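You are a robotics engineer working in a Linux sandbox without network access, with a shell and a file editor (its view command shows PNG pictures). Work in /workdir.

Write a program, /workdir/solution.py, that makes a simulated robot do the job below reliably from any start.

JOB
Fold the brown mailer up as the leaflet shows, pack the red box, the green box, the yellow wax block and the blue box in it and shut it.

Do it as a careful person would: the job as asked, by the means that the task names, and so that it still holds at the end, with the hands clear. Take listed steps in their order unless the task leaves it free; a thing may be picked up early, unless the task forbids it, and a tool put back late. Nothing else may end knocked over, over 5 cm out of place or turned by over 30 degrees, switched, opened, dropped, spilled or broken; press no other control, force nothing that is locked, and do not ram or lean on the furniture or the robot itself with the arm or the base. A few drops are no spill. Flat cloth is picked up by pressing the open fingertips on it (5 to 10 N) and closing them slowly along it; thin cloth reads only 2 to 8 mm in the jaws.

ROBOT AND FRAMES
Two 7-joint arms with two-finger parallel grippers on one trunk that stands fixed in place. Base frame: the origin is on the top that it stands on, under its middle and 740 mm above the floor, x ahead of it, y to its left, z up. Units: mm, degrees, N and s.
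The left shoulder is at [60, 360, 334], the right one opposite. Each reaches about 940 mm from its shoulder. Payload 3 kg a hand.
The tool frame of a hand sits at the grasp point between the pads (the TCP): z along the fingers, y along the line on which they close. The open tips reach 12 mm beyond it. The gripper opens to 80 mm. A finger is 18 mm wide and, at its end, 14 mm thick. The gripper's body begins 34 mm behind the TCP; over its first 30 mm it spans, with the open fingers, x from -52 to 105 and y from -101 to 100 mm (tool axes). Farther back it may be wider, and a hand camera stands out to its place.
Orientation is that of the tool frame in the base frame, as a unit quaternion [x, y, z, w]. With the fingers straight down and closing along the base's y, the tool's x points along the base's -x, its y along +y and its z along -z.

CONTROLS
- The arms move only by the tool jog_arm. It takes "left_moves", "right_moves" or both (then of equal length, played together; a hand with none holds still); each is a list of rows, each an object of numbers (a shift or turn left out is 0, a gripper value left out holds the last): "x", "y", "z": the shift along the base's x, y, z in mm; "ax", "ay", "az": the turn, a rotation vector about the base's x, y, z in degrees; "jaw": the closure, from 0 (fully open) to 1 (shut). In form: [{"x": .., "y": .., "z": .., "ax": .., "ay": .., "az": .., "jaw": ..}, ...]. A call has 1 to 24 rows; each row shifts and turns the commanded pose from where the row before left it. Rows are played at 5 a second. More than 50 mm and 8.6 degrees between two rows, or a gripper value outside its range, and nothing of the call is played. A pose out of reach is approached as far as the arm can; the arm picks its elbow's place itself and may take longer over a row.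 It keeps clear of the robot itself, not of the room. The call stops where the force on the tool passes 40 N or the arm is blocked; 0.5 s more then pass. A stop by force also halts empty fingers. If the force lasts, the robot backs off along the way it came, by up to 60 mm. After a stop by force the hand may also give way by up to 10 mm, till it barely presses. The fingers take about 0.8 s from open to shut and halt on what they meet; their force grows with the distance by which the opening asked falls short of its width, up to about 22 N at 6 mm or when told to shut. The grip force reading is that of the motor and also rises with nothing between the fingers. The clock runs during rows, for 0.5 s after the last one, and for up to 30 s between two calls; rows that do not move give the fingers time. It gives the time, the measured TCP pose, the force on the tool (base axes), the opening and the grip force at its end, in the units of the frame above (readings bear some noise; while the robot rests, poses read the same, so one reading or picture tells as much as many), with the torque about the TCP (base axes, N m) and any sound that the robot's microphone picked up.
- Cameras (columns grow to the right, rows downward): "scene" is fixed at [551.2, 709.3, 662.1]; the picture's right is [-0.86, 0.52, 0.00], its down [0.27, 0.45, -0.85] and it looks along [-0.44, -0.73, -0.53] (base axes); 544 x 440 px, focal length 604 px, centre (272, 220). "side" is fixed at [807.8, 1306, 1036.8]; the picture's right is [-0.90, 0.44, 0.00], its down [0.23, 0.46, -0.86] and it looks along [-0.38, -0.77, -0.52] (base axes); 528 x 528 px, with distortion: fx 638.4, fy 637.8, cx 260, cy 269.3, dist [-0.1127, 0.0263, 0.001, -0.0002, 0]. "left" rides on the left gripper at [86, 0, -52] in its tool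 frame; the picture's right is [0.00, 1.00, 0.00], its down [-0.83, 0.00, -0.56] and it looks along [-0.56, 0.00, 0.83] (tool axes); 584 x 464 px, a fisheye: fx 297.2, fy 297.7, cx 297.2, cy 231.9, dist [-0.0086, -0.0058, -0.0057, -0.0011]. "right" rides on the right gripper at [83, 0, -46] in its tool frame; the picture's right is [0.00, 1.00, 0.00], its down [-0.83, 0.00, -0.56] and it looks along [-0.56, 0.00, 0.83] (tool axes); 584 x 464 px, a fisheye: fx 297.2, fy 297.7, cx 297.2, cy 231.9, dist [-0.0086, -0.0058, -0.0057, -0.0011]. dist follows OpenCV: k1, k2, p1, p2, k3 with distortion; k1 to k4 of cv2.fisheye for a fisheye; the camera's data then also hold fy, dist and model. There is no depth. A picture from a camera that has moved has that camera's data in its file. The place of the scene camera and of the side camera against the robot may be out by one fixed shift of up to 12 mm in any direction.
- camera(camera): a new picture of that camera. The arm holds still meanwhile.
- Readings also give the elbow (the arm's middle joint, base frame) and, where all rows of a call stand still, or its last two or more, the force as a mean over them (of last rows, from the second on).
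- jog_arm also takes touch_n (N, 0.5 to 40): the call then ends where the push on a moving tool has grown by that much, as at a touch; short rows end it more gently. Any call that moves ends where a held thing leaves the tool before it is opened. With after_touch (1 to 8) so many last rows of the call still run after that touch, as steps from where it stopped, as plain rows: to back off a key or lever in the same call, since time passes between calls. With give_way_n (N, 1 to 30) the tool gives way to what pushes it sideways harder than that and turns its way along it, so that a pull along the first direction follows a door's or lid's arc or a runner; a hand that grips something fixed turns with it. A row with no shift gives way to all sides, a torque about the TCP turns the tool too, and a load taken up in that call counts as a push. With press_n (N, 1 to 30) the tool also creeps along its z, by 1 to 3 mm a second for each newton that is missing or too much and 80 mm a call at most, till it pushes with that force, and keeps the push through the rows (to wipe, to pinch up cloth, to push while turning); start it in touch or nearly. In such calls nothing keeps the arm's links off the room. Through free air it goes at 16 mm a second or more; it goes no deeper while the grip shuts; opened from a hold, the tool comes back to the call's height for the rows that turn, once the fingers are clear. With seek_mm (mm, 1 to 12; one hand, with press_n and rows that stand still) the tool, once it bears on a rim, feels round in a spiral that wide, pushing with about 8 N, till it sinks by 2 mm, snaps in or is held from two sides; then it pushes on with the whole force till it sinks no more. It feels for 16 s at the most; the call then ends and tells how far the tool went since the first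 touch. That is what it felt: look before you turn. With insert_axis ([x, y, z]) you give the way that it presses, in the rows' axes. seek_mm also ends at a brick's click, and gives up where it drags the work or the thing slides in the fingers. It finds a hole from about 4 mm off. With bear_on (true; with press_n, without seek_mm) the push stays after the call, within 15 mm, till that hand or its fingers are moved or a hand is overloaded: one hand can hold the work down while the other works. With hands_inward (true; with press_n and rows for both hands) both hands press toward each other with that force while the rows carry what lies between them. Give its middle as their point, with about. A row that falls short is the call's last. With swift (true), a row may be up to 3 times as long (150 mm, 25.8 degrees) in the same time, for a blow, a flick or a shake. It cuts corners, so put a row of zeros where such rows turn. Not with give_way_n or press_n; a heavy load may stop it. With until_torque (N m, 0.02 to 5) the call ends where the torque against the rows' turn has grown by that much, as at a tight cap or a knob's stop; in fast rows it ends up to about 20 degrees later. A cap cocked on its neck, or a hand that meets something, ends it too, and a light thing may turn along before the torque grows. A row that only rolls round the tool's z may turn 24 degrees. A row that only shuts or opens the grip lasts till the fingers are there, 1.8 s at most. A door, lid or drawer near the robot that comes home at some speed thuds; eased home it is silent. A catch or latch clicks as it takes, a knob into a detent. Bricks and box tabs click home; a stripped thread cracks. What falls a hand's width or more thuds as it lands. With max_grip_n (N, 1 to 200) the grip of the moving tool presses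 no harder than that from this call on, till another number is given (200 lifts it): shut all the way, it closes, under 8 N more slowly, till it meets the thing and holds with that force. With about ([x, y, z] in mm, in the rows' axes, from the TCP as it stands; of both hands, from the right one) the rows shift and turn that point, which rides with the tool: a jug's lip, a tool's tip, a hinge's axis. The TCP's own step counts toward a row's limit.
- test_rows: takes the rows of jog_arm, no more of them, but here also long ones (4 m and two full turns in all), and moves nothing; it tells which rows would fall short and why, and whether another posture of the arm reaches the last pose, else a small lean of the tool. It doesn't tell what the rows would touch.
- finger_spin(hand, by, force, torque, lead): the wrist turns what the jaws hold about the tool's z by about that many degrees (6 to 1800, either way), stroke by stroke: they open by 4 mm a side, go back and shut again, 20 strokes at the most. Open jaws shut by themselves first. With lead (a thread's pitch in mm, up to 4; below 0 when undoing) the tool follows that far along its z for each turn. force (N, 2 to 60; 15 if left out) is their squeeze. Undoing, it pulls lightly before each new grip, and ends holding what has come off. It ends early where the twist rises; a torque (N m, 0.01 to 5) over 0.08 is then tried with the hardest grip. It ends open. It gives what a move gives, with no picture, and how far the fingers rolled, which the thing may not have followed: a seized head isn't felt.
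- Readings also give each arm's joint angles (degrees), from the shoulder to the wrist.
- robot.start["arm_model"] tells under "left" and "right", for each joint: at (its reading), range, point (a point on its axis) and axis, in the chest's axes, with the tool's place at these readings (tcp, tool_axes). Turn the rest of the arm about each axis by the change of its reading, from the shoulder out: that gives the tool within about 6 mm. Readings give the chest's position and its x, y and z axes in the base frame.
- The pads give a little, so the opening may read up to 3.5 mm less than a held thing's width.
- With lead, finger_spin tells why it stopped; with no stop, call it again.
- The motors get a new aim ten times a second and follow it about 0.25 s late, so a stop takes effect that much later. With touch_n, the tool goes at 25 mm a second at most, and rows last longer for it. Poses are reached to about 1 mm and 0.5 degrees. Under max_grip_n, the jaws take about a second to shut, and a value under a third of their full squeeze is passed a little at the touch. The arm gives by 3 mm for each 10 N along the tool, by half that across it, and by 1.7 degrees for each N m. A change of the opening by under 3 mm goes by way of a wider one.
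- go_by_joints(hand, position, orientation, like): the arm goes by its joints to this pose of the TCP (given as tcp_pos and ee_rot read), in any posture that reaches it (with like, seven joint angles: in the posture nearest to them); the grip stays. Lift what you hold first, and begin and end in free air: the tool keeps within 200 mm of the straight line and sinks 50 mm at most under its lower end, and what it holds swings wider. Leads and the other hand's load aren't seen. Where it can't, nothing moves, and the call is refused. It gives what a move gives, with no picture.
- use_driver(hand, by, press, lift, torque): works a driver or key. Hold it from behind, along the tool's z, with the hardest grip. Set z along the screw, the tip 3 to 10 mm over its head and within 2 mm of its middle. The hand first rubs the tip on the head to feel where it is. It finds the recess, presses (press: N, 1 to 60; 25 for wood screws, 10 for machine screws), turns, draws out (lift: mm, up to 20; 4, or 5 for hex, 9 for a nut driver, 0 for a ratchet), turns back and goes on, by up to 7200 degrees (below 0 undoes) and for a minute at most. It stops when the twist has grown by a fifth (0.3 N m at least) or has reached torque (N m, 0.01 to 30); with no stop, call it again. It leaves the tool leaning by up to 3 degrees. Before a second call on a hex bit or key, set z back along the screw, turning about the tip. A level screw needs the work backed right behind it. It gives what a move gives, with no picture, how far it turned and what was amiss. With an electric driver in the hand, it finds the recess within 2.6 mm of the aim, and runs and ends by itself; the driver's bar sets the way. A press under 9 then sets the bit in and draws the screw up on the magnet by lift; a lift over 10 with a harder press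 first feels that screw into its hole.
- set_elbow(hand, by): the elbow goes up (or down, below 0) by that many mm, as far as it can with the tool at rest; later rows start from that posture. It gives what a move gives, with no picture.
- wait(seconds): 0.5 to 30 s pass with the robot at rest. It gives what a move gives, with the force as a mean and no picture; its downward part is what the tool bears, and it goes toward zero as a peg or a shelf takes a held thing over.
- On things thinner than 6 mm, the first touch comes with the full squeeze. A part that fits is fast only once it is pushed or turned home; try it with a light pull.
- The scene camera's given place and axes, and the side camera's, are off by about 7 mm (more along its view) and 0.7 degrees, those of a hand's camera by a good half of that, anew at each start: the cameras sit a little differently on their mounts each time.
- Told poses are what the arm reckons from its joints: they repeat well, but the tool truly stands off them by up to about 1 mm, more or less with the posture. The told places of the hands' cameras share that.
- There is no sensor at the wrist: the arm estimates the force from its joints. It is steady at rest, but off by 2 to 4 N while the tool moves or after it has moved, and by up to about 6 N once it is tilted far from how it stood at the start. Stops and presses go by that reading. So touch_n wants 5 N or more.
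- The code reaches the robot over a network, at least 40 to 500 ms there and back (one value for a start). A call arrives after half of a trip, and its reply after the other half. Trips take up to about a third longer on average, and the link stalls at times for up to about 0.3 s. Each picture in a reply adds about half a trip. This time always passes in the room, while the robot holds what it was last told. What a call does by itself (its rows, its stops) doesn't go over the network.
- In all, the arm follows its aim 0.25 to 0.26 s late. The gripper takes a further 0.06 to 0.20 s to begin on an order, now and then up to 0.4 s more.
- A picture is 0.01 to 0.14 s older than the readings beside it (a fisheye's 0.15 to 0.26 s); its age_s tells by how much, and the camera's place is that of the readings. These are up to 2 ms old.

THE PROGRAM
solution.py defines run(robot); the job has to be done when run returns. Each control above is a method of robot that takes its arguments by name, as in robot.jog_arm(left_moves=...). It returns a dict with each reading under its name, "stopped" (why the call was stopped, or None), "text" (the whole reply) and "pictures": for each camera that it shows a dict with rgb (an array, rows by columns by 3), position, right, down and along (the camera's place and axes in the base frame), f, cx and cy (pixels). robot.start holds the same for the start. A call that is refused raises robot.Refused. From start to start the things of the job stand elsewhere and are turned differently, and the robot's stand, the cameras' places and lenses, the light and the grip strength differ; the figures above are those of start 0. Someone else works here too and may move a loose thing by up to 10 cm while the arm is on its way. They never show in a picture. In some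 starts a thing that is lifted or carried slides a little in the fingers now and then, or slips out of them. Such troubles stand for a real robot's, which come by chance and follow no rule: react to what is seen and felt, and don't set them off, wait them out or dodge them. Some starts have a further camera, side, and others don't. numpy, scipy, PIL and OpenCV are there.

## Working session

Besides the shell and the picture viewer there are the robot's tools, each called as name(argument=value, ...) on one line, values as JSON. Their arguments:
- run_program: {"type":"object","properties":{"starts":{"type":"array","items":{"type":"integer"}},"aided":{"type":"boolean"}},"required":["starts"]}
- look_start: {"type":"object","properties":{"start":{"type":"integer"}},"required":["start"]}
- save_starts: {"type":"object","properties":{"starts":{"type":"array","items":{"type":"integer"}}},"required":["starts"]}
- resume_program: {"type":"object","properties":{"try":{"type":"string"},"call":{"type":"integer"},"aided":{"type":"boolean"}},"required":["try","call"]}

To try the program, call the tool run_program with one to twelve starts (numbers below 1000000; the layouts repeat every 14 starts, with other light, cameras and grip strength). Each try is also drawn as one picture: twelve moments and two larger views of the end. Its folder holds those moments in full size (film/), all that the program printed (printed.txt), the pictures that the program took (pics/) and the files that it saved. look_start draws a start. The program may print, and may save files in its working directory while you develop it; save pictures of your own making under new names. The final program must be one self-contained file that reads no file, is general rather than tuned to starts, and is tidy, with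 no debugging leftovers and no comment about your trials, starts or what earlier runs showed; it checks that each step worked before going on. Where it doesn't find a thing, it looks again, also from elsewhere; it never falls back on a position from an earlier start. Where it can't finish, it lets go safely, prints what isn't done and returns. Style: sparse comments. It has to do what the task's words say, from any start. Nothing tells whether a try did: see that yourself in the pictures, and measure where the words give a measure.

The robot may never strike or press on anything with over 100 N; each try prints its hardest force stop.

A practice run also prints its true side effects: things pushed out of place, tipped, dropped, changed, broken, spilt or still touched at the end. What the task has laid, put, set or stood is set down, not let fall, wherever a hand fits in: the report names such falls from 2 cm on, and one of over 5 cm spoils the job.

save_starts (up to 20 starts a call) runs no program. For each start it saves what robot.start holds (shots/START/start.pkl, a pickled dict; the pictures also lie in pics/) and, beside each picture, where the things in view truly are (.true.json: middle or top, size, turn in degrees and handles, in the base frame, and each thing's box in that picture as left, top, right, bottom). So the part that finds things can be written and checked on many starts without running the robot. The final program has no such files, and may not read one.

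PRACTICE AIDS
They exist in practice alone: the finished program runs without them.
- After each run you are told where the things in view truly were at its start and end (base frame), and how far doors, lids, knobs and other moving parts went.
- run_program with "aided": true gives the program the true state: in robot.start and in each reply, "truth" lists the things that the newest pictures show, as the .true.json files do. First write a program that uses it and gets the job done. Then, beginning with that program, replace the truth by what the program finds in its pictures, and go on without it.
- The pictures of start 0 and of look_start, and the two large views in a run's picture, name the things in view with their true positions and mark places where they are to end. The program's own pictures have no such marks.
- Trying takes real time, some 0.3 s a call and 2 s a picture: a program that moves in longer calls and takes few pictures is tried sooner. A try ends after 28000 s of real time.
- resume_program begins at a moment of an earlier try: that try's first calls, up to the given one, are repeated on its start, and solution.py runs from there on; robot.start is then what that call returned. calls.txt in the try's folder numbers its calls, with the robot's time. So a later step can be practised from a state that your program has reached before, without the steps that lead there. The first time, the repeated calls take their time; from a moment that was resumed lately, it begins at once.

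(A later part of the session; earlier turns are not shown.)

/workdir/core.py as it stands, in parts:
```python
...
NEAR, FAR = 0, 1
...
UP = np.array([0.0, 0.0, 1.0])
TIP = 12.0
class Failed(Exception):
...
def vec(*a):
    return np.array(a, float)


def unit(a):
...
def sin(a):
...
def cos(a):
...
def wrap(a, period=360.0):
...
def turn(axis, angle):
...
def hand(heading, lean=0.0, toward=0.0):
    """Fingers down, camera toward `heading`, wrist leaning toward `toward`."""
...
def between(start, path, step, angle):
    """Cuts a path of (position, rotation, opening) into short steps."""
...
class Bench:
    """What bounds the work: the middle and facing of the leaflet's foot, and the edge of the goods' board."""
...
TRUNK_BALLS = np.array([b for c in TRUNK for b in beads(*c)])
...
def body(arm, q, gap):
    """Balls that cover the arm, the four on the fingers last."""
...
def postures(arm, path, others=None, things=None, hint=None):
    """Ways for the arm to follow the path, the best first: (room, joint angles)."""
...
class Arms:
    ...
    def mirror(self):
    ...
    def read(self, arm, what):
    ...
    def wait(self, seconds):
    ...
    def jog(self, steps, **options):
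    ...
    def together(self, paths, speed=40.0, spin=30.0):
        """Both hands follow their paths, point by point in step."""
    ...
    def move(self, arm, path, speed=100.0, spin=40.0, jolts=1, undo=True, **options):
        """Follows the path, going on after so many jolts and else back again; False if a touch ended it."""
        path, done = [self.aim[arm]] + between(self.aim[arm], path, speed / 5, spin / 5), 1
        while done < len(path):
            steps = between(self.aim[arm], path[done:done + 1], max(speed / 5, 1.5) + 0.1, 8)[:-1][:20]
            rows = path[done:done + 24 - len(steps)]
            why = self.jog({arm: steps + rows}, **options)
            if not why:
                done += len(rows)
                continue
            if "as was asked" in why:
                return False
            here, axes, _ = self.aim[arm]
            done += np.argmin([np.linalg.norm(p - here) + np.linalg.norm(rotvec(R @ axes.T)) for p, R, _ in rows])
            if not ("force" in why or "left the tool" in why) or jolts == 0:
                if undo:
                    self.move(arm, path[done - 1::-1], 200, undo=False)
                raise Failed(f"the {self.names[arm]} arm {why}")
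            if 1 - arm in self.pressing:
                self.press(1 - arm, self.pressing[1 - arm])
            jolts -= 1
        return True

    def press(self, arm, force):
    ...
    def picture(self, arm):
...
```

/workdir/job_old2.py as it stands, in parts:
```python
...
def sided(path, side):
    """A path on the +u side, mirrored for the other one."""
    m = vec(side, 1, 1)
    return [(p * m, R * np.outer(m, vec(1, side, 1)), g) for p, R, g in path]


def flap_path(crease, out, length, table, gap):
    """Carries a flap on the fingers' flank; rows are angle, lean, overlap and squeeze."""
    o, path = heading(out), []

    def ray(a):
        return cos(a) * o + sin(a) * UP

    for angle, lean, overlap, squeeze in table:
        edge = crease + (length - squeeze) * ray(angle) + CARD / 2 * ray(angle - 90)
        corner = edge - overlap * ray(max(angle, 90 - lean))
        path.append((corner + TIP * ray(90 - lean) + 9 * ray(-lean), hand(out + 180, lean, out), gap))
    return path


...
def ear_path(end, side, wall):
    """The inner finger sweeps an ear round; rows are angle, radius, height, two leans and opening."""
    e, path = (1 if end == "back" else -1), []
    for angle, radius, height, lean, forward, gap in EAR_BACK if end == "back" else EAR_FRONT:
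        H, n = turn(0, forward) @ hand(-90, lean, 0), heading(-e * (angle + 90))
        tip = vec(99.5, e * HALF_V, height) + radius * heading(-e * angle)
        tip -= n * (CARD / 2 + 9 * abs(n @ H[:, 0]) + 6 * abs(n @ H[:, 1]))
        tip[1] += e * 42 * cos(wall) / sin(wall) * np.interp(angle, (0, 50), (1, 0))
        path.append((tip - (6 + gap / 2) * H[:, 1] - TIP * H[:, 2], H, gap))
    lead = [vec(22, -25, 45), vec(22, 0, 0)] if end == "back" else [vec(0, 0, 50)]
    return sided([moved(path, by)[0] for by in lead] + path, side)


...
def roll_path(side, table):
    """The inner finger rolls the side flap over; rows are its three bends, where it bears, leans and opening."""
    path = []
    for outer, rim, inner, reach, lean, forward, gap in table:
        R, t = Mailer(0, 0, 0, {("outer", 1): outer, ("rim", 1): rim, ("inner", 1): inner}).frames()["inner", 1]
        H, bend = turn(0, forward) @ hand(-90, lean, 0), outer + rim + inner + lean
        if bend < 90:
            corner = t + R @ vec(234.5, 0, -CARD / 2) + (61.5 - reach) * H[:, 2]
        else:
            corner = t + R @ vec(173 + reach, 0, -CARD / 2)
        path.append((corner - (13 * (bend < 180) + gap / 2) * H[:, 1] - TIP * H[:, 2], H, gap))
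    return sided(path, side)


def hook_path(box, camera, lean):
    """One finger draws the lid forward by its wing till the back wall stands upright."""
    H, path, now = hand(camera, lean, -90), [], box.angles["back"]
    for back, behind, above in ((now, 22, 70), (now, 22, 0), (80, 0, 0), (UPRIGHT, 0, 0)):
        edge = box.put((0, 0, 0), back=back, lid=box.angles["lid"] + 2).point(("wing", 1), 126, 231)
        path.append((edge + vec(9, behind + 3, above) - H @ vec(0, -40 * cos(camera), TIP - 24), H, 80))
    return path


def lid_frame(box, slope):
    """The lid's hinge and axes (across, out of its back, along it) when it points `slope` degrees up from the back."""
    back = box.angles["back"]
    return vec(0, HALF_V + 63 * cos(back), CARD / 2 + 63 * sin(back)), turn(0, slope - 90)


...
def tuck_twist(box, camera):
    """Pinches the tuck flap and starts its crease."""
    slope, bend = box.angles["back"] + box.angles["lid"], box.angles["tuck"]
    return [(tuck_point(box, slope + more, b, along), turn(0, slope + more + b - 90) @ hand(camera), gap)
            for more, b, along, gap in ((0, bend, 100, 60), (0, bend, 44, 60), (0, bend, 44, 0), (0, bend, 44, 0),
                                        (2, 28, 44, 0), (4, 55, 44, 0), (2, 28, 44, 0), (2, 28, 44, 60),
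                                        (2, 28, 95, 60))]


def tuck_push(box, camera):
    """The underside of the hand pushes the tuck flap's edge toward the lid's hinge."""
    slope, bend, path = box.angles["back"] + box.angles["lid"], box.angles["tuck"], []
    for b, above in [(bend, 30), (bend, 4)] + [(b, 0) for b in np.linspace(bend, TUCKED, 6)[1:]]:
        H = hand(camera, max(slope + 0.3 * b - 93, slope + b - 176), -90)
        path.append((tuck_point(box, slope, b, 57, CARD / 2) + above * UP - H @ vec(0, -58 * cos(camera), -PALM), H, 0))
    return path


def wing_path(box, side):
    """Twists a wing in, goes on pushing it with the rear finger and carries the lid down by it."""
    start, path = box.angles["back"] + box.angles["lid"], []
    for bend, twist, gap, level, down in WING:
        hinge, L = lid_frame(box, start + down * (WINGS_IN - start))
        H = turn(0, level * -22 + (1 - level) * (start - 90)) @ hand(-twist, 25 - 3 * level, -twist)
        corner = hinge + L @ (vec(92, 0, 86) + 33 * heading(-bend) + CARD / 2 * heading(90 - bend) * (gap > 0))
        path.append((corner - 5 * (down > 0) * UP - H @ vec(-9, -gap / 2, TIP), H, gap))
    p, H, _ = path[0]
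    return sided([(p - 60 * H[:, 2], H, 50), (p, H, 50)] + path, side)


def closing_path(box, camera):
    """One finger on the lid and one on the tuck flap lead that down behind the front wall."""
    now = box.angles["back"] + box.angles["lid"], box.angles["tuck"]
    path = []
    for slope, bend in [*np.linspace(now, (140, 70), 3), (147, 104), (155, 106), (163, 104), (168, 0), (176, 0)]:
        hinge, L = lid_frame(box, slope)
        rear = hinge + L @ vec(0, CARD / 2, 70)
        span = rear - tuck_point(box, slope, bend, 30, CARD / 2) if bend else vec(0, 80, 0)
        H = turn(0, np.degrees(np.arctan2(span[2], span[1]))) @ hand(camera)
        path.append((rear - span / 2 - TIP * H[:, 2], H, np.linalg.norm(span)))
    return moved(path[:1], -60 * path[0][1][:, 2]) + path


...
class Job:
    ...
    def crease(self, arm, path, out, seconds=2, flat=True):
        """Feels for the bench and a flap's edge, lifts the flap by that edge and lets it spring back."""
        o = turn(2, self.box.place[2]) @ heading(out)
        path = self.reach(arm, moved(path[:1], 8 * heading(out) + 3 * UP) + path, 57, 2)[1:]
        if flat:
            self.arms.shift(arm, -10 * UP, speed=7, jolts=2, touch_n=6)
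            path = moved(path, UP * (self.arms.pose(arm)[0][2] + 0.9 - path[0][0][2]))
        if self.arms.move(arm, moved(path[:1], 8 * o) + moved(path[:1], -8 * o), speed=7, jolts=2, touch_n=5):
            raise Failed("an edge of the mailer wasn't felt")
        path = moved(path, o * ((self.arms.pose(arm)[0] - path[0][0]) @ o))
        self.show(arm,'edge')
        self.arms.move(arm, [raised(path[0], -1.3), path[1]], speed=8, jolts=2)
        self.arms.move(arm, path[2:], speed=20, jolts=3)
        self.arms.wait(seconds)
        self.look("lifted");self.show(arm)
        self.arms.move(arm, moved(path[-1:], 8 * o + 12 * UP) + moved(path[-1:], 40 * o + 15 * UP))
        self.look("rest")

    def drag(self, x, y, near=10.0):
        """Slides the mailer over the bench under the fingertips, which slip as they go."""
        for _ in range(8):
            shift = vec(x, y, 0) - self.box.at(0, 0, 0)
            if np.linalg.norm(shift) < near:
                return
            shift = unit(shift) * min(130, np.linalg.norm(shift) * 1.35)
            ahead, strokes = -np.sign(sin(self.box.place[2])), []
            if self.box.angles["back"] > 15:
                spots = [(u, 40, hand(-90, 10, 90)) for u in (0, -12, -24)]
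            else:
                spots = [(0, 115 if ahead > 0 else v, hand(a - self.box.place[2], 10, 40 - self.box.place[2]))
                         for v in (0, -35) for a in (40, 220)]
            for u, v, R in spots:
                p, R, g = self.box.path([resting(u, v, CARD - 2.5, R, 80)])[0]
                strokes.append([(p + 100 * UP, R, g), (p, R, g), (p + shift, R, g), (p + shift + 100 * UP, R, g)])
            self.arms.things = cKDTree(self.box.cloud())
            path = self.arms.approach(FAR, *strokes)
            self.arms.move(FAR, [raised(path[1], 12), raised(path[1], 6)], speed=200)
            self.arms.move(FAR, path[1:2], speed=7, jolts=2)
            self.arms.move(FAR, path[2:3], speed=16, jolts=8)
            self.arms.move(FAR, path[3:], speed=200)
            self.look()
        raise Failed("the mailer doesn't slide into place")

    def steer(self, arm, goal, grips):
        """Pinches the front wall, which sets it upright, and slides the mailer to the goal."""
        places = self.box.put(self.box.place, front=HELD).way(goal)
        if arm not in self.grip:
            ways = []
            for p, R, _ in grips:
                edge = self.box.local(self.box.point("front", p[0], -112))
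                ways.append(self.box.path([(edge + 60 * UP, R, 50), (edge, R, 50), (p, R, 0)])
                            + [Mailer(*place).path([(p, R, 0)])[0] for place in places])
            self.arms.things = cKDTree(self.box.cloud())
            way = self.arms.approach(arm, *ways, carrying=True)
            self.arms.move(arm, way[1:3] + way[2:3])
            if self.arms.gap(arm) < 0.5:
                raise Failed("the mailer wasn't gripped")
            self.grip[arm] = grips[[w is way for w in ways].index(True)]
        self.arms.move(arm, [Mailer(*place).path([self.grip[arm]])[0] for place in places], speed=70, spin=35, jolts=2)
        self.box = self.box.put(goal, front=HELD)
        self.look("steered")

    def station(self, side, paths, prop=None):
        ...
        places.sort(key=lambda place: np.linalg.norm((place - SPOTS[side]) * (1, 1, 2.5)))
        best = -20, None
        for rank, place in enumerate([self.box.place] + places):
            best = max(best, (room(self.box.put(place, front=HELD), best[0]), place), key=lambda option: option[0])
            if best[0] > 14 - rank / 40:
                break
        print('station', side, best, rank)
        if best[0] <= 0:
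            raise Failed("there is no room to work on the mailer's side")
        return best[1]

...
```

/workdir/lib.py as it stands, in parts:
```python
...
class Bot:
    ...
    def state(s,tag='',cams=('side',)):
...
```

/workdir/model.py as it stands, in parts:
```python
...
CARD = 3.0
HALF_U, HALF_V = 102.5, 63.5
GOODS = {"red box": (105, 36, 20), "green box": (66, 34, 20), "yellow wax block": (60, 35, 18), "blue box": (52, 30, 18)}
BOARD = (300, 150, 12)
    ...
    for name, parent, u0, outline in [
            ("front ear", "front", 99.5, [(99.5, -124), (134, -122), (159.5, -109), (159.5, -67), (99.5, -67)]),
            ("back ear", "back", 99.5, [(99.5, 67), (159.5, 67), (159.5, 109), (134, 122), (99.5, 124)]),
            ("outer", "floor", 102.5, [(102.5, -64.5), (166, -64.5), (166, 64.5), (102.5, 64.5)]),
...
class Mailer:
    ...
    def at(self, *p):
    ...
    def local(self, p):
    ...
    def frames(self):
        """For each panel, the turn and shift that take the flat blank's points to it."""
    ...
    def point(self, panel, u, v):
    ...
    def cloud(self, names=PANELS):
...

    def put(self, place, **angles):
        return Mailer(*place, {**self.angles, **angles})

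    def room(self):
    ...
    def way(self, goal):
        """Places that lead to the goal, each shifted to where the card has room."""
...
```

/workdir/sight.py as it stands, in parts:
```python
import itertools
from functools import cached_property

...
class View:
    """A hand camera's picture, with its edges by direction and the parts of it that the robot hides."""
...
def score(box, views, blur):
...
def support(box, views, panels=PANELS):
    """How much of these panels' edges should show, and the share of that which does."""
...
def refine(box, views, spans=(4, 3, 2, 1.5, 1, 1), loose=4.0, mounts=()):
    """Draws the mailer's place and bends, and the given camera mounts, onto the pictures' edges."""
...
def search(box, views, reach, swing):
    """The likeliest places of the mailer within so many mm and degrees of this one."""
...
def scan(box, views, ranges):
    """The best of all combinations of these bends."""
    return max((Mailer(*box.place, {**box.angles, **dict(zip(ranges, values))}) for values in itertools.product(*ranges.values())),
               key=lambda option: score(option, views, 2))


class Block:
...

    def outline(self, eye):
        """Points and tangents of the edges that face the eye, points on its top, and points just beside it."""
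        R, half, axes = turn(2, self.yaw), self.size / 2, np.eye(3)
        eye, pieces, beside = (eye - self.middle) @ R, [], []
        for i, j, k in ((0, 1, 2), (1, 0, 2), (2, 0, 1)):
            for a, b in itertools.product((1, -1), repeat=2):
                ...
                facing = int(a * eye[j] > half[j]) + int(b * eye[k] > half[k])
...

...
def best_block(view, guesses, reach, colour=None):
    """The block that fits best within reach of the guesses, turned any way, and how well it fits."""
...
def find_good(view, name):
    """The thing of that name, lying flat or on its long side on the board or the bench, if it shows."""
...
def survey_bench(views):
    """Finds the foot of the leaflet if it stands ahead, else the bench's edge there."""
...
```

```bash
cd /workdir; python3 - <<'E'
s=open('core.py').read()
s=s.replace('''            steps = between(self.aim[arm], path[done:done + 1], max(speed / 5, 1.5) + 0.1, 8)[:-1][:20]
            rows = path[done:done + 24 - len(steps)]
            why = self.jog({arm: steps + rows}, **options)
''','''            rows = path[done:done + 24]
            why = self.jog({arm: rows}, **options)
''')
s=s.replace('''                self.press(1 - arm, self.pressing[1 - arm])
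            jolts -= 1
''','''                self.press(1 - arm, self.pressing[1 - arm])
            path[done:done + 1] = between(self.aim[arm], [path[done]], speed / 5, spin / 5)
            jolts -= 1
''')
open('core.py','w').write(s)
s=open('model.py').read()
s=s.replace('''    def put(self, place, **angles):
        return Mailer(*place, {**self.angles, **angles})
''','''    def put(self, place):
        return Mailer(*place, self.angles)

    def bent(self, angles):
        return Mailer(*self.place, {**self.angles, **angles})

    def chord(self):
        """The slope of the line from the back wall's foot to the end of the tuck flap."""
        _, v, z = self.local(self.point("tuck", 0, 307))
        return np.degrees(np.arctan2(z - CARD / 2, v - HALF_V))
''')
open('model.py','w').write(s)
s=open('sight.py').read()
s=s.replace('''    return max((Mailer(*box.place, {**box.angles, **dict(zip(ranges, values))}) for values in itertools.product(*ranges.values())),
               key=lambda option: score(option, views, 2))
''','''    return max((box.bent(dict(zip(ranges, values))) for values in itertools.product(*ranges.values())),
               key=lambda option: score(option, views, 2))


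def recognise(guess, views, doubts=(), reach=35, swing=12):
    """The mailer as the pictures show it, or None if they don't bear any likely state out."""
    box = max((refine(option, views) for option in search(guess, views, reach, swing)), key=lambda option: score(option, views, 1))
    due, share = support(box, views)
    return box if due > 40 and share > 0.5 else None
''')
open('sight.py','w').write(s)
E
cat > strokes.py <<'E'
from sight import *


# ---------------------------------------------------------------- strokes

# Paths of the hands in the mailer's frame, as lists of (position, rotation, opening).
FRONT, BACK = vec(0, -HALF_V, CARD / 2), vec(0, HALF_V, CARD / 2)
UPRIGHT, HELD, TUCKED, WINGS_IN, PALM = 89, 86, 106, 149, 33
PINCHED = {"front": {"front": HELD}, "tuck": {"back": 94, "lid": -4, "tuck": 0}}
SLOTS = {"red box": (-43, -43), "green box": (-1, -27), "yellow wax block": (14, 10), "blue box": (47, 47)}

FRONT_LIFT = [(0, 0, -0.7, 0), (0, 0, 0.6, 6), (10, 0, 0, 7), (20, 0, 0, 7.5), (30, 0, 0, 7.5), (40, 0, 0, 7),
              (50, 0, 0, 6.5)]
FRONT_PUSH = [(28, 28, 10, 6), (45, 28, 14, 5), (60, 26, 14, 4), (75, 24, 13, 2), (90, 24, 11, 0), (105, 27, 10, 0),
              (120, 30, 9, 0), (135, 30, 9, 0), (149, 30, 9, 0)]
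FRONT_SCOOP = [(-8, 45, 12, -14), (-8, 45, 12, 2), (10, 40, 12, 4)]
FRONT_CATCH = [(12, 25, 4, -12), (12, 25, 4, 4)]
LID_LIFT = [(0, 0, -0.7, 0), (0, 0, 0.6, 5), (4, 0, 0, 5.5), (10, 0, 0, 6), (20, 0, 0, 6), (30, 4, 0, 6),
            (40, 9, 0, 7), (50, 14, 0, 8), (60, 19, 0, 9), (68, 24, 0, 9)]
LID_SCOOP = [(-6, 270, 45), (-6, 218, 45), (15, 214, 48), (30, 212, 50), (45, 212, 50), (60, 212, 52), (75, 213, 56)]
LID_PUSH = [(90, 213, 60), (102, 213, 64)]
BACK_PUSH = [(90, 212, 64), (78, 212, 64), (73, 139, 64), (65, 91, 64), (57, 62, 63), (57, 55, 62), (75, 55, 60),
             (95, 55, 60), (115, 55, 60), (135.5, 55, 60)]
LID_LEAVE = [(91, 62, 60), (78, 122, 64), (72, 215, 64), (66, 285, 50)]
SIDE_LIFT = [(2, 0, 8, 0), (2, 0, 8, 5), (7, 0, 8, 5)] + [(a, a / 10, 8, 5) for a in range(14, 99, 12)]
EAR_FRONT = [(a, 43, 30, 0, 0, 60) for a in (-20, 10, 40, 70, 95, 120, 140)]
EAR_BACK = [(-14, 54, 20, 20, 18, 0), (0, 49, 20, 20, 18, 0), (25, 48, 20, 18, 10, 0), (50, 48, 24, 15, 2, 0),
            (75, 46, 32, 10, 0, 10), (100, 45, 34, 8, 0, 30), (125, 43, 35, 8, 0, 50), (150, 42, 35, 8, 4, 60)]
ROLL_UP = [(28, 5, 1, 56, 0, 8, 48), (44, 6, 2, 48, 0, 8, 48), (58, 14, 8, 48, 0, 8, 48), (76, 18, 10, 45, 0, 8, 48),
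           (90, 26, 10, 44, 0, 10, 48), (90, 42, 14, 44, 0, 12, 48)]
ROLL_IN = [(90, 60, 14, 44, 0, 12, 48), (90, 76, 13, 44, 0, 12, 46), (90, 88, 22, 34, 0, 12, 46),
           (90, 94, 32, 34, 0, 12, 42), (90, 97, 48, 37, -6, 12, 34), (90, 97, 62, 39, -12, 12, 30)]
WING = [(0, 0, 0, 0, 0), (0, 0, 0, 0, 0), (20, 20, 0, 0, 0), (40, 40, 0, 0, 0), (60, 60, 0, 0, 0), (66, 50, 15, 0.2, 0),
        (78, 28, 35, 0.6, 0), (98, 0, 45, 1, 0)] + [(98, 0, 45, 1, f) for f in (0.01, 0.2, 0.4, 0.6, 0.8, 1)]


def heading(a):
    return vec(cos(a), sin(a), 0)


def raised(pose, by):
    return pose[0] + by * UP, pose[1], pose[2]


def moved(path, by):
    return [(p + by, R, g) for p, R, g in path]


def from_above(path, by):
    return [raised(path[0], by)] + path


def sided(path, side):
    """A path on the +u side, mirrored for the other one."""
    m = vec(side, 1, 1)
    return [(p * m, R * np.outer(m, vec(1, side, 1)), g) for p, R, g in path]


def pressing(u, v, R):
    """The open fingertips come down on the flat card."""
    below = -R[2, 2] * TIP + abs(R[2, 0]) * 9 + abs(R[2, 1]) * 48
    return from_above([(vec(u, v, CARD - 1.5 + below), R, 80)], 90)


def pinching(panel, u, camera):
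    if panel == "tuck":
        return vec(u, HALF_V - 4, 231), hand(camera), 0
    return vec(u, -HALF_V - 3.4, 46 + abs(u) / 18), turn(0, 90 - HELD) @ hand(camera, u / 8, 0), 0


def flap_path(crease, out, length, table, gap):
    """Carries a flap on the fingers' flank; rows are angle, lean, overlap and squeeze."""
    o, path = heading(out), []

    def ray(a):
        return cos(a) * o + sin(a) * UP

    for angle, lean, overlap, squeeze in table:
        edge = crease + (length - squeeze) * ray(angle) + CARD / 2 * ray(angle - 90)
        corner = edge - overlap * ray(max(angle, 90 - lean))
        path.append((corner + TIP * ray(90 - lean) + 9 * ray(-lean), hand(out + 180, lean, out), gap))
    return path


def edge_lift(path, out):
    return [moved(path, 8 * heading(out) + z * UP)[0] for z in (60, 3)] + path


def pokes(u, table):
    """The fingertips behind the back wall and lid; rows are angle, radius and lean."""
    return [(vec(u, HALF_V + radius * cos(angle), radius * sin(angle)) - hand(-90, lean, 90) @ vec(9, 0, TIP),
             hand(-90, lean, 90), 40) for angle, radius, lean in table]


def lid_catch(u, chord):
    """Takes up a lid that already slopes."""
    rows = [(chord - 3, 30, 10, -12), (chord - 3, 30, 10, 4)]
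    rows += [row for row in ((45, 34, 14, 5), (60, 42, 22, 4), (75, 54, 30, 2)) if row[0] > chord + 3]
    return flap_path(BACK + (u, 0, 0), 90, 243.5, rows, 40)


def ear_path(end, side, wall):
    """The inner finger sweeps an ear round; rows are angle, radius, height, two leans and opening."""
    e, path = (1 if end == "back" else -1), []
    for angle, radius, height, lean, forward, gap in EAR_BACK if end == "back" else EAR_FRONT:
        H, n = turn(0, forward) @ hand(-90, lean, 0), heading(-e * (angle + 90))
        tip = vec(99.5, e * HALF_V, height) + radius * heading(-e * angle)
        tip -= n * (CARD / 2 + 9 * abs(n @ H[:, 0]) + 6 * abs(n @ H[:, 1]))
        tip[1] += e * 42 * cos(wall) / sin(wall) * np.interp(angle, (0, 50), (1, 0))
        path.append((tip - (6 + gap / 2) * H[:, 1] - TIP * H[:, 2], H, gap))
    lead = [vec(22, -25, 45), vec(22, 0, 0)] if end == "back" else [vec(0, 0, 50)]
    return sided([moved(path, by)[0] for by in lead] + path, side)


def side_lift(side):
    path = flap_path(vec(side * HALF_U, -34, 9), 90 - 90 * side, 134, SIDE_LIFT, 0)
    return edge_lift([(p, R @ turn(2, 180), g) for p, R, g in path], 90 - 90 * side)


def roll_path(side, table):
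    """The inner finger rolls the side flap over; rows are its three bends, where it bears, leans and opening."""
    path = []
    for outer, rim, inner, reach, lean, forward, gap in table:
        R, t = Mailer(0, 0, 0, {("outer", 1): outer, ("rim", 1): rim, ("inner", 1): inner}).frames()["inner", 1]
        H, bend = turn(0, forward) @ hand(-90, lean, 0), outer + rim + inner + lean
        if bend < 90:
            corner = t + R @ vec(234.5, 0, -CARD / 2) + (61.5 - reach) * H[:, 2]
        else:
            corner = t + R @ vec(173 + reach, 0, -CARD / 2)
        path.append((corner - (13 * (bend < 180) + gap / 2) * H[:, 1] - TIP * H[:, 2], H, gap))
    return sided(path, side)


def hook_path(box):
    """One finger draws the lid forward by its wing till the back wall stands upright."""
    H, path, now = hand(0, 15, -90), [], box.angles["back"]
    for back, behind, above in ((now, 22, 70), (now, 22, 0), (max(now, 80), 0, 0), (UPRIGHT, 0, 0)):
        edge = box.put((0, 0, 0)).bent({"back": back, "lid": box.angles["lid"] + 2}).point(("wing", 1), 126, 231)
        path.append((edge + vec(9, behind + 3, above) - H @ vec(0, -40, TIP - 24), H, 80))
    return path


def backstop(lean):
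    return [(vec(u, -10, z), hand(180, lean, -90), 60) for u, z in ((-125, 100), (-125, 45), (-115, 45))]


def packing(u):
    return [(vec(u, 3, z), hand(-90), 0) for z in (105, 42)]


def lid_frame(box, slope):
    """The lid's hinge and axes (across, out of its back, along it) when it points `slope` degrees up from the back."""
    back = box.angles["back"]
    return vec(0, HALF_V + 63 * cos(back), CARD / 2 + 63 * sin(back)), turn(0, slope - 90)


def tuck_point(box, slope, bend, along, out=0.0):
    hinge, L = lid_frame(box, slope)
    return hinge + L @ (123.5 * UP + turn(0, bend) @ vec(0, out, along))


def tuck_twist(box, camera):
    """Pinches the tuck flap and starts its crease."""
    slope, bend = box.angles["back"] + box.angles["lid"], box.angles["tuck"]
    return [(tuck_point(box, slope + more, b, along), turn(0, slope + more + b - 90) @ hand(camera), gap)
            for more, b, along, gap in ((0, bend, 100, 60), (0, bend, 44, 60), (0, bend, 44, 0), (0, bend, 44, 0),
                                        (2, 28, 44, 0), (4, 55, 44, 0), (2, 28, 44, 0), (2, 28, 44, 60),
                                        (2, 28, 95, 60))]


def tuck_push(box, camera):
    """The underside of the hand pushes the tuck flap's edge toward the lid's hinge."""
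    slope, bend, path = box.angles["back"] + box.angles["lid"], box.angles["tuck"], []
    for b, above in [(bend, 30), (bend, 4)] + [(b, 0) for b in np.linspace(bend, TUCKED, 6)[1:]]:
        H = hand(camera, max(slope + 0.3 * b - 93, slope + b - 176), -90)
        edge = tuck_point(box, slope, b, 57, CARD / 2)
        path.append((edge + above * UP - H @ vec(0, -58 * cos(camera), -PALM), H, 0))
    return path


def wing_path(box, side):
    """Twists a wing in, goes on pushing it with the rear finger and carries the lid down by it."""
    start, path = box.angles["back"] + box.angles["lid"], []
    for bend, twist, gap, level, down in WING:
        hinge, L = lid_frame(box, start + down * (WINGS_IN - start))
        H = turn(0, level * -22 + (1 - level) * (start - 90)) @ hand(-twist, 25 - 3 * level, -twist)
        corner = hinge + L @ (vec(92, 0, 86) + 33 * heading(-bend) + CARD / 2 * heading(90 - bend) * (gap > 0))
        path.append((corner - 5 * (down > 0) * UP - H @ vec(-9, -gap / 2, TIP), H, gap))
    p, H, _ = path[0]
    return sided([(p - 60 * H[:, 2], H, 50), (p, H, 50)] + path, side)


def closing_path(box, camera):
    """One finger on the lid and one on the tuck flap lead that down behind the front wall."""
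    now = box.angles["back"] + box.angles["lid"], box.angles["tuck"]
    path = []
    for slope, bend in [*np.linspace(now, (140, 70), 3), (147, 104), (155, 106), (163, 104), (168, 0), (176, 0)]:
        hinge, L = lid_frame(box, slope)
        rear = hinge + L @ vec(0, CARD / 2, 70)
        span = rear - tuck_point(box, slope, bend, 30, CARD / 2) if bend else vec(0, 80, 0)
        H = turn(0, np.degrees(np.arctan2(span[2], span[1]))) @ hand(camera)
        path.append((rear - span / 2 - TIP * H[:, 2], H, np.linalg.norm(span)))
    return moved(path[:1], -60 * path[0][1][:, 2]) + path


class Station:
    """A step's needs: the states that the mailer goes through, and scenes of (arm, path) played one after the other."""

    def __init__(self, box, scenes, states=({},), borne=()):
        self.boxes, self.scenes, self.borne = [box.bent(state) for state in states], scenes, borne

    def room(self, place, enough=-20):
        """The least room that the card and the arms have with the mailer at this place."""
        box = self.boxes[0].put(place)
        least = min([state.put(place).room() + 6 for state in self.boxes]
                    + [Bench.edge + 8 - box.at(*point)[0] for point in self.borne])
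        things = cKDTree(box.cloud()) if least > enough else None
        for scene in self.scenes:
            others = None
            for arm, path in scene:
                ways = postures(arm, box.path(path), others, things) if least > enough else []
                if not ways:
                    return -99
                least, (c, r, _) = min(least, ways[0][0]), body(arm, ways[0][1][-1:], 3)
                others = c[0], r
        return least

    def best(self, wish, swing=30):
        """A roomy place near the wish, and its room."""
        shifts = np.mgrid[-60:46:15, -45:76:15, -swing:swing + 1:6].reshape(3, -1).T
        room, place = -20, None
        for rank, shift in enumerate(shifts[np.argsort(np.linalg.norm(shifts * (1, 1, 2.5), axis=1))]):
            if room > 14 - rank / 40:
                break
            room, place = max((room, place), (self.room(wish + shift, room), wish + shift), key=lambda option: option[0])
        for step in (8, 8, 4, 4) if place is not None else ():
            for shift in step * vec((1, 0, 0), (-1, 0, 0), (0, 1, 0), (0, -1, 0)) if room < 12 else ():
                room, place = max((room, place), (self.room(place + shift, room), place + shift), key=lambda option: option[0])
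        if room <= 0:
            raise Failed("there is no room to work on the mailer")
        return place, room
E
cat > job.py <<'E'
from strokes import *


# ---------------------------------------------------------------- the job

class Job:
    def __init__(self, robot):
        self.arms, self.box, self.goods = Arms(robot), None, {}
        self.mounts, self.grips, self.doubts = [np.zeros(6), np.zeros(6)], {}, []

    # ---- looking

    def views(self, *arms):
        self.arms.wait(0.5)
        parts = self.arms.balls(NEAR), self.arms.balls(FAR), (TRUNK_BALLS[:, :3], TRUNK_BALLS[:, 3])
        balls = [np.concatenate(part) for part in zip(*parts)]
        return [View(self.arms.picture(arm), self.mounts[arm], balls) for arm in arms or (NEAR, FAR)]

    def look(self, bends=()):
        """Checks the mailer's place and bends, of which the given ones are new."""
        self.box = self.box.bent(dict(bends))
        box = recognise(self.box, self.views(), self.doubts)
        if box is None:
            raise Failed("the mailer isn't seen where it should be")
        self.box = box

    def overview(self, x):
        for arm in (NEAR, FAR):
            self.go(arm, [(vec(x, 190 if arm == FAR else -190, 400), hand(0), 80)])
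        return self.views()

    def survey(self):
        """Finds the mailer and what bounds the work, and sets the hand cameras true on the flat blank."""
        self.arms.together([[raised(pose, 410 - pose[0][2])] for pose in self.arms.aim], speed=200)
        for x in (340, 340, 280, 280):
            views = self.overview(x)
            self.box = recognise(Mailer(130, -160, 90), views, reach=140, swing=180)
            if self.box:
                break
            self.arms.mirror()
        else:
            raise Failed("the mailer isn't found")
        survey_bench(views)
        for arm, headings in ((NEAR, (0, 60, 180)), (FAR, (0, 90, 180))):
            self.stand_by(1 - arm)
            for a in headings:
                self.go(arm, *([(vec(*p) + 50 * heading(a), hand(a), 80)]
                               for p in ((170, -130, 220), (200, -90, 240), (230, -60, 260), (260, -60, 320))))
                views += self.views(arm)
        self.box = refine(self.box, views, (5, 4, 3, 3, 2, 2, 1.5, 1, 1), 0.1, self.mounts)
        if support(self.box, views)[1] < 0.6:
            self.mounts = [np.zeros(6), np.zeros(6)]
            raise Failed("the pictures of the mailer don't agree")
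        self.box.place[2] = wrap(self.box.place[2])
        self.note_goods(views[:2])
        survey_board(views[FAR], self.goods)

    def note_goods(self, views, names=GOODS):
        for name in names:
            self.goods[name] = max((find_good(view, name) for view in views), key=lambda option: option[0])[1]

    def find_mailer(self):
        """Looks for the mailer afresh, from above."""
        for x in (340, 280, 400):
            box = recognise(self.box, self.overview(x), self.doubts, 126, 45)
            if box:
                self.box = box
                return
        raise Failed("the mailer isn't found")

    # ---- moving about

    def go(self, arm, *paths, carrying=False):
        self.arms.things = cKDTree(self.box.cloud()) if self.box else None
        return self.arms.approach(arm, *paths, carrying=carrying)

    def approach(self, arm, *paths):
        """Brings the hand to the start of one of the mailer's paths, and looks again unless that is held."""
        path = paths[self.go(arm, *map(self.box.path, paths))]
        if not (self.grips or self.arms.pressing):
            self.confirm()
        return self.box.path(path)

    def confirm(self):
        was = self.box.place
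        self.look()
        if np.linalg.norm((self.box.place - was) * (1, 1, 2)) > 15:
            raise Failed("the mailer has moved")

    def stand_by(self, arm):
        pose = (vec(370, 300, 290), hand(60, 15, 60), 60) if arm == FAR else (vec(370, -520, 300), hand(-65, 15, -65), 60)
        if np.linalg.norm(self.arms.aim[arm][0] - pose[0]) > 5:
            self.go(arm, [pose])

    def descend(self, arm, pose, slow):
        self.arms.move(arm, [raised(pose, slow + 6), raised(pose, slow)], speed=150)
        self.arms.move(arm, [pose], speed=7, jolts=2)

    def hold(self, path, force):
        self.descend(FAR, self.approach(FAR, path)[1], 5)
        self.arms.press(FAR, force)

    def lift(self, arm, by=120):
        self.arms.move(arm, [raised(self.arms.aim[arm], by)], speed=150, undo=False)
        if self.arms.pressing.pop(arm, None):
            self.arms.aim[arm] = (*self.arms.pose(arm), self.arms.aim[arm][2])

    def release(self, arm, by=100):
        self.arms.shift(arm, 0 * UP, max(60, self.arms.aim[arm][2]), max_grip_n=200)
        self.grips.pop(arm, None)
        self.lift(arm, by)

    def withdraw(self):
        """Opens both hands and takes them up, the higher one first."""
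        for arm in sorted((NEAR, FAR), key=lambda arm: -self.arms.aim[arm][0][2]):
            try:
                self.release(arm, np.clip(340 - self.arms.aim[arm][0][2], 0, 110))
            except Failed as why:
                print(f"While withdrawing, {why}.")

    # ---- moving the mailer

    def drag(self, goal):
        """One stroke that slides the flat mailer under the fingertips, which slip as they go."""
        shift, yaw = (goal - self.box.place) * (1, 1, 0), self.box.place[2]
        shift = unit(shift) * min(130, np.linalg.norm(shift) * 1.3) @ turn(2, yaw)
        if self.box.chord() > 3:
            spots = [(u, 40, hand(-90, 10, 90)) for u in (0, -12, -24, 12)]
        else:
            spots = [(0, v, hand(a - yaw, 10, 40 - yaw)) for v in ((115, 60) if sin(yaw) < 0 else (0, -35, -95)) for a in (40, 220)]
        strokes = [moved(pressing(*spot), -UP) for spot in spots]
        path = self.approach(FAR, *(stroke + moved(stroke[::-1], shift) for stroke in strokes))
        self.descend(FAR, path[1], 6)
        self.arms.move(FAR, path[2:3], speed=16, jolts=8, undo=False)
        self.lift(FAR, 100)
        self.look()

    def pinch(self, arm, grips, goal):
        """Pinches the front wall or the tuck flap, which sets it upright, so that it can be led to the goal."""
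        panel = grips[0][0]
        places = self.box.bent(PINCHED[panel]).way(goal)

        def taking(grip):
            p, R, _ = pinching(*grip)
            edge = self.box.local(self.box.point(panel, p[0], -112 if panel == "front" else 300))
            return self.box.path([(edge + 60 * UP, R, 60), (edge, R, 60), (p, R, 30), (p, R, 0), (p, R, 0)])

        ways = [taking(grip) + [Mailer(*place).path([pinching(*grip)])[0] for place in places] for grip in grips]
        grip = grips[self.go(arm, *ways, carrying=True)]
        self.confirm()
        self.arms.move(arm, taking(grip))
        if not 0.3 < self.arms.gap(arm) < 8:
            raise Failed("the mailer wasn't gripped")
        self.grips[arm], self.box = grip, self.box.bent(PINCHED[panel])

    def steer(self, goal):
        (arm, grip), = self.grips.items()
        if np.abs(goal - self.box.place).max() > 3:
            self.stand_by(1 - arm)
            path = [Mailer(*place).path([pinching(*grip)])[0] for place in self.box.way(goal)]
            self.arms.move(arm, path, speed=70, spin=35 if grip[0] == "front" else 20, jolts=2)
            self.box = self.box.put(goal)
        self.look()

    def bring(self, wish, station, holder=None, grip=None, near=20):
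        """Slides the mailer to a good place near the wish; the holder, if any, is left with that grip on it."""
        handle = "front" if self.box.angles["front"] > 50 else "tuck" if self.box.angles["back"] > 58 else None
        wish = vec(*wish[:2], wish[2] if handle else self.box.place[2])
        if np.abs(wish - self.box.place).max() < near and station.room(self.box.place) > 8:
            goal, room = self.box.place, 8
        else:
            goal, room = station.best(wish, 30 if handle else 0)
        for _ in range(9):
            there = np.abs(goal - self.box.place).max() < near and station.room(self.box.place) > min(6, room / 2)
            if there and self.grips == ({holder: grip} if grip else {}):
                return
            if not handle:
                self.stand_by(NEAR)
                self.drag(goal)
                continue
            free = {panel: self.box.angles[panel] for panel in PINCHED[handle]}
            if not self.grips:
                short = grip and abs(goal[2] - self.box.place[2]) < 45
                arm, grips = (holder, [grip]) if short else (FAR, [(handle, u, a) for u in (-25, 25) for a in (0, 180)])
                self.stand_by(1 - arm)
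                self.pinch(arm, grips, goal)
            self.steer(goal)
            if self.grips != {holder: grip}:
                self.release(*self.grips)
                self.look(free)
        raise Failed("the mailer doesn't slide into place")

    def present(self, side, paths, scenes=(), borne=()):
        """Has one arm hold the front wall while the other can follow the paths on that side; returns that one."""
        worker, grip = FAR if side > 0 else NEAR, ("front", -70 * side, 90 + 90 * side)
        holding = 1 - worker, from_above([pinching(*grip)], 70)
        station = Station(self.box, [[holding, (worker, path)] for path in paths] + list(scenes), [PINCHED["front"]], borne)
        self.bring((285, -175, 100) if side > 0 else (270, -100, 124), station, 1 - worker, grip, 60)
        return worker

    # ---- folding

    def expect(self, panel, least, most=180):
        if not least <= self.box.angles[panel] <= most:
            name = panel if isinstance(panel, str) else panel[0]
            raise Failed(f"the {name} panel is bent by {self.box.angles[panel]:.0f} degrees")

    def crease(self, arm, path, seconds, flat=True):
        """Feels for the bench and a flap's edge, lifts the flap by that edge and lets it spring back."""
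        above, beside, *path = self.box.path(path)
        out = unit((beside[0] - path[0][0]) * (1, 1, 0))
        self.arms.move(arm, [above])
        self.descend(arm, beside, 2)
        if flat:
            self.arms.shift(arm, -10 * UP, speed=7, jolts=2, touch_n=6)
            path = moved(path, UP * (self.arms.pose(arm)[0][2] + 0.9 - path[0][0][2]))
        if self.arms.move(arm, moved(path[:1], 8 * out) + moved(path[:1], -8 * out), speed=7, jolts=2, touch_n=5):
            raise Failed("an edge of the mailer wasn't felt")
        path = moved(path, out * ((self.arms.pose(arm)[0] - path[0][0]) @ out))
        self.arms.move(arm, [raised(path[0], -1.3), path[1]], speed=8, jolts=2)
        self.arms.move(arm, path[2:], speed=20, jolts=3)
        self.arms.wait(seconds)
        self.arms.move(arm, moved(path[-1:], 8 * out + 12 * UP) + moved(path[-1:], 40 * out + 15 * UP))

    def front_wall(self):
        overhangs = Bench.edge < 340
        hold = pressing(80, 10, hand(-90, 12, 90))
        lift = [] if overhangs else edge_lift(flap_path(FRONT, -90, 62.5, FRONT_LIFT, 70), -90)
        rows = (FRONT_SCOOP if overhangs else FRONT_CATCH) + FRONT_PUSH
        push = from_above(flap_path(FRONT - (56, 0, 0), -90, 62.5, rows, 70), 70 if overhangs else 15)
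        station = Station(self.box, [[(FAR, hold), (NEAR, lift + push)]], [{}, {"front": 90}, {"front": 145}])
        self.bring((Bench.edge - 62 if overhangs else 215, -165, 90), station, near=12)
        self.hold(hold, 20)
        self.approach(NEAR, lift + push)
        for _ in range(3 if lift else 0):
            if self.box.angles["front"] < 15:
                self.crease(NEAR, lift, 2)
                self.look({"front": 22})
        self.expect("front", 15 if lift else -5)
        path = self.box.path(push)
        self.arms.move(NEAR, path[:2])
        self.arms.move(NEAR, path[2:], speed=35, jolts=3)
        self.arms.wait(15)
        self.arms.move(NEAR, path[-2:-7:-1], speed=80)
        self.lift(NEAR)
        self.lift(FAR)
        self.look({"front": 87, ("front ear", 1): -10, ("front ear", -1): -10})
        self.expect("front", 78)

    def start_lid(self):
        """Lifts a lid that lies on the bench, so that it keeps a slope."""
        hold = pressing(0, 38, hand(-90, 6, 90))
        lift = edge_lift(flap_path(BACK - (25, 0, 0), 90, 243.5, LID_LIFT, 40), 90)
        self.bring((85, -155, -90), Station(self.box, [[(FAR, hold), (NEAR, lift)]], [{}, {"back": 20}, {"back": 50}]), near=12)
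        self.hold(hold, 18)
        self.approach(NEAR, lift)
        self.crease(NEAR, lift, 10)
        self.look({"back": 26, "lid": 4})

    def back_wall(self):
        overhangs = Bench.edge < 340
        if not overhangs and self.box.chord() < 5:
            self.start_lid()
        hold = pressing(-15, -40, hand(-90, 12, -90)) if overhangs else pressing(0, -34, hand(-90, 3, -90))
        up = (pokes(-25, LID_SCOOP) if overhangs else lid_catch(-25, self.box.chord())) + pokes(-25, LID_PUSH)
        up, push, leave = from_above(up, 80 if overhangs else 30), pokes(-25, BACK_PUSH), pokes(-25, LID_LEAVE)
        station = Station(self.box, [[(FAR, hold), (NEAR, up + push + leave)]], [{}, {"back": 45}, {"back": 135, "lid": -30}])
        self.bring((225, -130, 222) if overhangs else (140, -160, -90), station, near=12)
        self.hold(hold, 18)
        path = self.approach(NEAR, up + push + leave)
        self.arms.move(NEAR, path[:len(up)], speed=70, jolts=3)
        self.arms.wait(5)
        self.arms.move(NEAR, self.box.path(push), speed=45, jolts=3)
        self.arms.wait(15)
        self.arms.move(NEAR, self.box.path(leave))
        self.lift(FAR)
        self.look({"back": 75, "lid": -12})
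        self.expect("back", 62)

    def ears(self, side):
        paths = {(end + " ear", side): ear_path(end, side, wall) for end, wall in (("front", HELD), ("back", self.box.angles["back"]))}
        arm = self.present(side, paths.values())
        for ear, path in paths.items():
            if self.box.angles[ear] < 70:
                path = self.approach(arm, path)
                self.arms.move(arm, path, speed=60, jolts=2)
                self.arms.wait(5)
                self.arms.move(arm, path[-2:-5:-1] + [raised(path[-4], 70)])
                self.look({ear: 83})
                self.expect(ear, 70)

    def side_wall(self, side):
        path = side_lift(side)
        arm = self.present(side, [path])
        self.approach(arm, path)
        heel = vec(-side * (HALF_U if self.box.angles["outer", -side] > 10 else 236), 0, 0)
        (p, R, g), tilt = pinching(*self.grips[1 - arm]), turn(1, -side * np.degrees(12 / (236 + abs(heel[0]))))
        level = self.arms.aim[1 - arm]
        self.arms.move(1 - arm, self.box.path([(heel + tilt @ (p - heel), tilt @ R, g)]))
        try:
            self.crease(arm, path, 6, flat=False)
        finally:
            self.arms.move(1 - arm, [level], speed=15)
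        self.look({("outer", side): 48, ("rim", side): 6})
        self.expect(("outer", side), 36)

    def first_roll(self):
        roll, hook = from_above(roll_path(-1, ROLL_UP + ROLL_IN), 55), hook_path(self.box)
        self.present(-1, [roll], [[(FAR, hook), (NEAR, roll)]], [(-HALF_U, 0, 0)])
        self.roll_up(NEAR, -1)
        self.release(FAR, 110)
        self.arms.move(FAR, self.approach(FAR, hook), speed=60)
        self.look({"back": 85})
        self.roll_in(NEAR, -1)
        self.arms.shift(FAR, 20 * heading(self.box.place[2] + 90))
        self.lift(FAR, 70)
        self.check_roll(-1)

    def second_roll(self):
        roll = from_above(roll_path(1, ROLL_UP + ROLL_IN), 55)
        self.bring((280, -90, 100), Station(self.box, [[(NEAR, backstop(10)), (FAR, roll)]], borne=[(HALF_U, 0, 0)]), near=60)
        self.stand_by(FAR)
        self.arms.move(NEAR, self.approach(NEAR, backstop(10), backstop(18)))
        self.roll_up(FAR, 1)
        self.arms.shift(NEAR, -15 * heading(self.box.place[2]))
        self.look()
        self.roll_in(FAR, 1)
        self.lift(NEAR)
        self.check_roll(1)

    def roll_up(self, arm, side):
        path = self.approach(arm, from_above(roll_path(side, ROLL_UP + ROLL_IN), 55))
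        self.arms.move(arm, path[:len(ROLL_UP) + 1], speed=50, jolts=2)
        self.box = self.box.bent({(panel, side): bend for panel, bend in
                                  (("outer", 90), ("rim", 45), ("inner", 12), ("front ear", 90), ("back ear", 90))})

    def roll_in(self, arm, side):
        """Rolls the inner wall down, then pinches both walls and rocks them till the tabs click."""
        self.arms.heard = ""
        self.arms.move(arm, self.box.path(roll_path(side, ROLL_IN)), speed=25)
        self.arms.shift(arm, 0 * UP, 0)
        for lean in (1, -16, 1, -20, 1, -20):
            R = self.box.path(sided([(UP, turn(0, 12) @ hand(-90, lean, 0), 0)], side))[0][1]
            self.arms.move(arm, [(self.arms.aim[arm][0], R, 0)], spin=12)
            if "click" in self.arms.heard:
                break
        self.release(arm, 70)

    def check_roll(self, side):
        self.look({("outer", side): 90, ("rim", side): 80, ("inner", side): 100})
        if "click" not in self.arms.heard:
            raise Failed("the tabs didn't click")

    # ---- packing

    def turn_round(self):
        box, bent = self.box, self.box.bent({"tuck": 60})
        scenes = [[(NEAR, packing(-43) + packing(47))], [(NEAR, wing_path(bent, 1)), (FAR, wing_path(bent, -1))]]
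        self.bring((235, -42, 280), Station(box, scenes, borne=[(0, 70, 0)]))

    def hover(self, name):
        """Brings the open hand over the good and returns its path down."""
        for vantage in ((150, 180), (220, 60), (100, 220), (240, -140), (150, 180)):
            block = self.goods[name]
            if block is None:
                self.go(NEAR, *([(vec(*vantage, 300), hand(a), 80)] for a in (0, -45, 45)))
            else:
                self.go(NEAR, *block.picks())
            self.note_goods(self.views(NEAR), [name])
            now = self.goods[name]
            if now and self.inside(now):
                return None
            if block and now and np.linalg.norm(now.middle - block.middle) < 25 and abs(wrap(now.yaw - block.yaw, 180)) < 12:
                return max(now.picks(), key=lambda path: np.trace(path[0][1].T @ self.arms.aim[NEAR][1]))
        raise Failed(f"the {name} isn't found")

    def inside(self, block):
        u, v, z = self.box.local(block.middle)
        return abs(u) < 85 and abs(v) < 55 and z < 50

    def pack(self, name):
        self.go(FAR, [(vec(70, 735, 190), hand(270), 80)])
        pick = self.hover(name)
        if pick is None:
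            return
        width, (first, last) = self.goods[name].size[1], SLOTS[name]
        self.arms.move(NEAR, [pick[0], raised(pick[1], -23)], speed=120)
        self.arms.shift(NEAR, 0 * UP, 0, max_grip_n=15)
        self.arms.shift(NEAR, 90 * UP)
        self.check_held(name)
        path = self.approach(NEAR, packing(first))
        self.check_held(name)
        self.arms.move(NEAR, path, speed=70)
        self.arms.shift(NEAR, -14 * UP, speed=7, touch_n=6)
        self.arms.shift(NEAR, 2 * UP)
        self.arms.shift(NEAR, (last - first) * heading(self.box.place[2]), speed=25)
        self.arms.shift(NEAR, 0 * UP, width + 5, max_grip_n=200)
        self.lift(NEAR, 110)
        self.note_goods(self.views(NEAR), [name])
        if not (self.goods[name] and self.inside(self.goods[name])):
            raise Failed(f"the {name} isn't seen in the mailer")

    def check_held(self, name):
        if abs(self.arms.gap(NEAR) - self.goods[name].size[1]) > 6:
            self.goods[name] = None
            raise Failed(f"the {name} isn't in the hand")

    # ---- shutting

    def bend_tuck(self):
        if self.box.angles["tuck"] < 18:
            path = self.approach(NEAR, *(tuck_twist(self.box, camera) for camera in (0, 180)))
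            self.arms.move(NEAR, path[:6], speed=60, spin=25)
            self.arms.wait(3)
            self.arms.move(NEAR, path[6:], speed=80)
            self.look({"tuck": 27})
            self.expect("tuck", 18)
        path = self.approach(NEAR, *(tuck_push(self.box, camera) for camera in (0, 180)))
        self.arms.move(NEAR, path, speed=30)
        self.arms.wait(6)
        self.arms.move(NEAR, path[-2::-1], speed=60)
        self.look({"tuck": 60})
        self.expect("tuck", 50)

    def wings_in(self):
        paths = [self.approach(arm, wing_path(self.box, side)) for arm, side in ((NEAR, 1), (FAR, -1))]
        self.arms.together(paths)
        self.arms.wait(10)
        away = 40 * heading(self.box.place[2] + 90) + 110 * UP
        self.arms.together([[(p + 25 * R[:, 0] + by, R, g) for by in (20 * UP, away)] for p, R, g in self.arms.aim], speed=100)
        self.look({("wing", 1): 80, ("wing", -1): 80, "lid": 25, "back": 90})
        for side in (1, -1):
            self.expect(("wing", side), 70)

    def shut(self):
        self.stand_by(FAR)
        path = self.approach(NEAR, *(closing_path(self.box, camera) for camera in (180, 0)))
        self.arms.move(NEAR, path, speed=30, jolts=2)
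        self.arms.shift(NEAR, -14 * UP, speed=6, touch_n=15)
        self.arms.wait(10)
        self.lift(NEAR)
        self.look({"lid": 90, "tuck": 89, ("wing", 1): 89, ("wing", -1): 89})
        self.expect("lid", 84)

    # ---- the whole

    def steps(self):
        """Each step's name, its action, and the panels that it bends."""
        lid, wings = ["back", "lid"], [("wing", 1), ("wing", -1)]
        walls = [("raising the front wall", self.front_wall, ["front"]), ("raising the back wall", self.back_wall, lid)]
        steps = walls if self.box is None or sin(self.box.place[2]) > 0 else walls[::-1]
        steps += [("folding a pair of ears in", partial(self.ears, s), [("front ear", s), ("back ear", s)]) for s in (-1, 1)]
        steps += [("raising a side wall", partial(self.side_wall, s), [("outer", s)]) for s in (1, -1)]
        steps += [("rolling a side wall in", roll, [("outer", s), ("rim", s), ("inner", s)])
                  for s, roll in ((-1, self.first_roll), (1, self.second_roll))]
        steps += [("turning the mailer for packing", self.turn_round, [])]
        steps += [(f"packing the {name}", partial(self.pack, name), []) for name in GOODS]
        return steps + [("bending the tuck flap", self.bend_tuck, ["tuck"]), ("bending the wings in", self.wings_in, ["lid"] + wings),
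                        ("shutting the lid", self.shut, ["lid", "tuck"])]

    def achieve(self, name, action, doubts):
        self.doubts = doubts
        for tries_left in (3, 2, 1, 0):
            try:
                return action()
            except Failed as why:
                if not tries_left:
                    raise
                print(f"While {name}, {why}; trying again.")
                self.withdraw()
                if action != self.survey:
                    self.find_mailer()

    def work(self):
        steps = self.steps()
        try:
            self.achieve("surveying the bench", self.survey, [])
            steps = self.steps()
            while steps:
                self.achieve(*steps[0])
                del steps[0]
            print("The mailer is folded, packed and shut.")
        except (Failed, self.arms.robot.Refused) as why:
            print(f"Stopped: {why}. Not done: {', '.join(dict.fromkeys(step[0] for step in steps))}.")
        self.withdraw()


def run(robot):
    Job(robot).work()
E
python3 - <<'E'
s=open('/workdir/sight.py').read()
s=s.replace("from functools import cached_property","from functools import cached_property, partial")
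s=s.replace('''    def outline(self, eye):''','''    def picks(self):
        """Paths on which the open hand comes down over it."""
        return [[(self.middle + (self.size[2] / 2 + z) * UP, hand(self.yaw + a), self.size[1] + 18) for z in (90, 24)]
                for a in (180, 0)]

    def outline(self, eye):''')
s+='''

def survey_board(view, goods):
    """Finds the edge of the board under the goods."""
    middles = [block.middle for block in goods.values() if block]
    if middles:
        merit, board = best_block(view, [(BOARD, vec(*np.median(middles, 0)[:2], BOARD[2] / 2))], 60)
        if merit > 0.2 and abs(wrap(board.yaw, 180)) < 30:
            slope = np.tan(np.radians(board.yaw))
            Bench.board = board.middle[1] - slope * board.middle[0] - BOARD[1] / 2 * np.hypot(1, slope), slope
'''
open('/workdir/sight.py','w').write(s)
E
```

```text
(no output)
```

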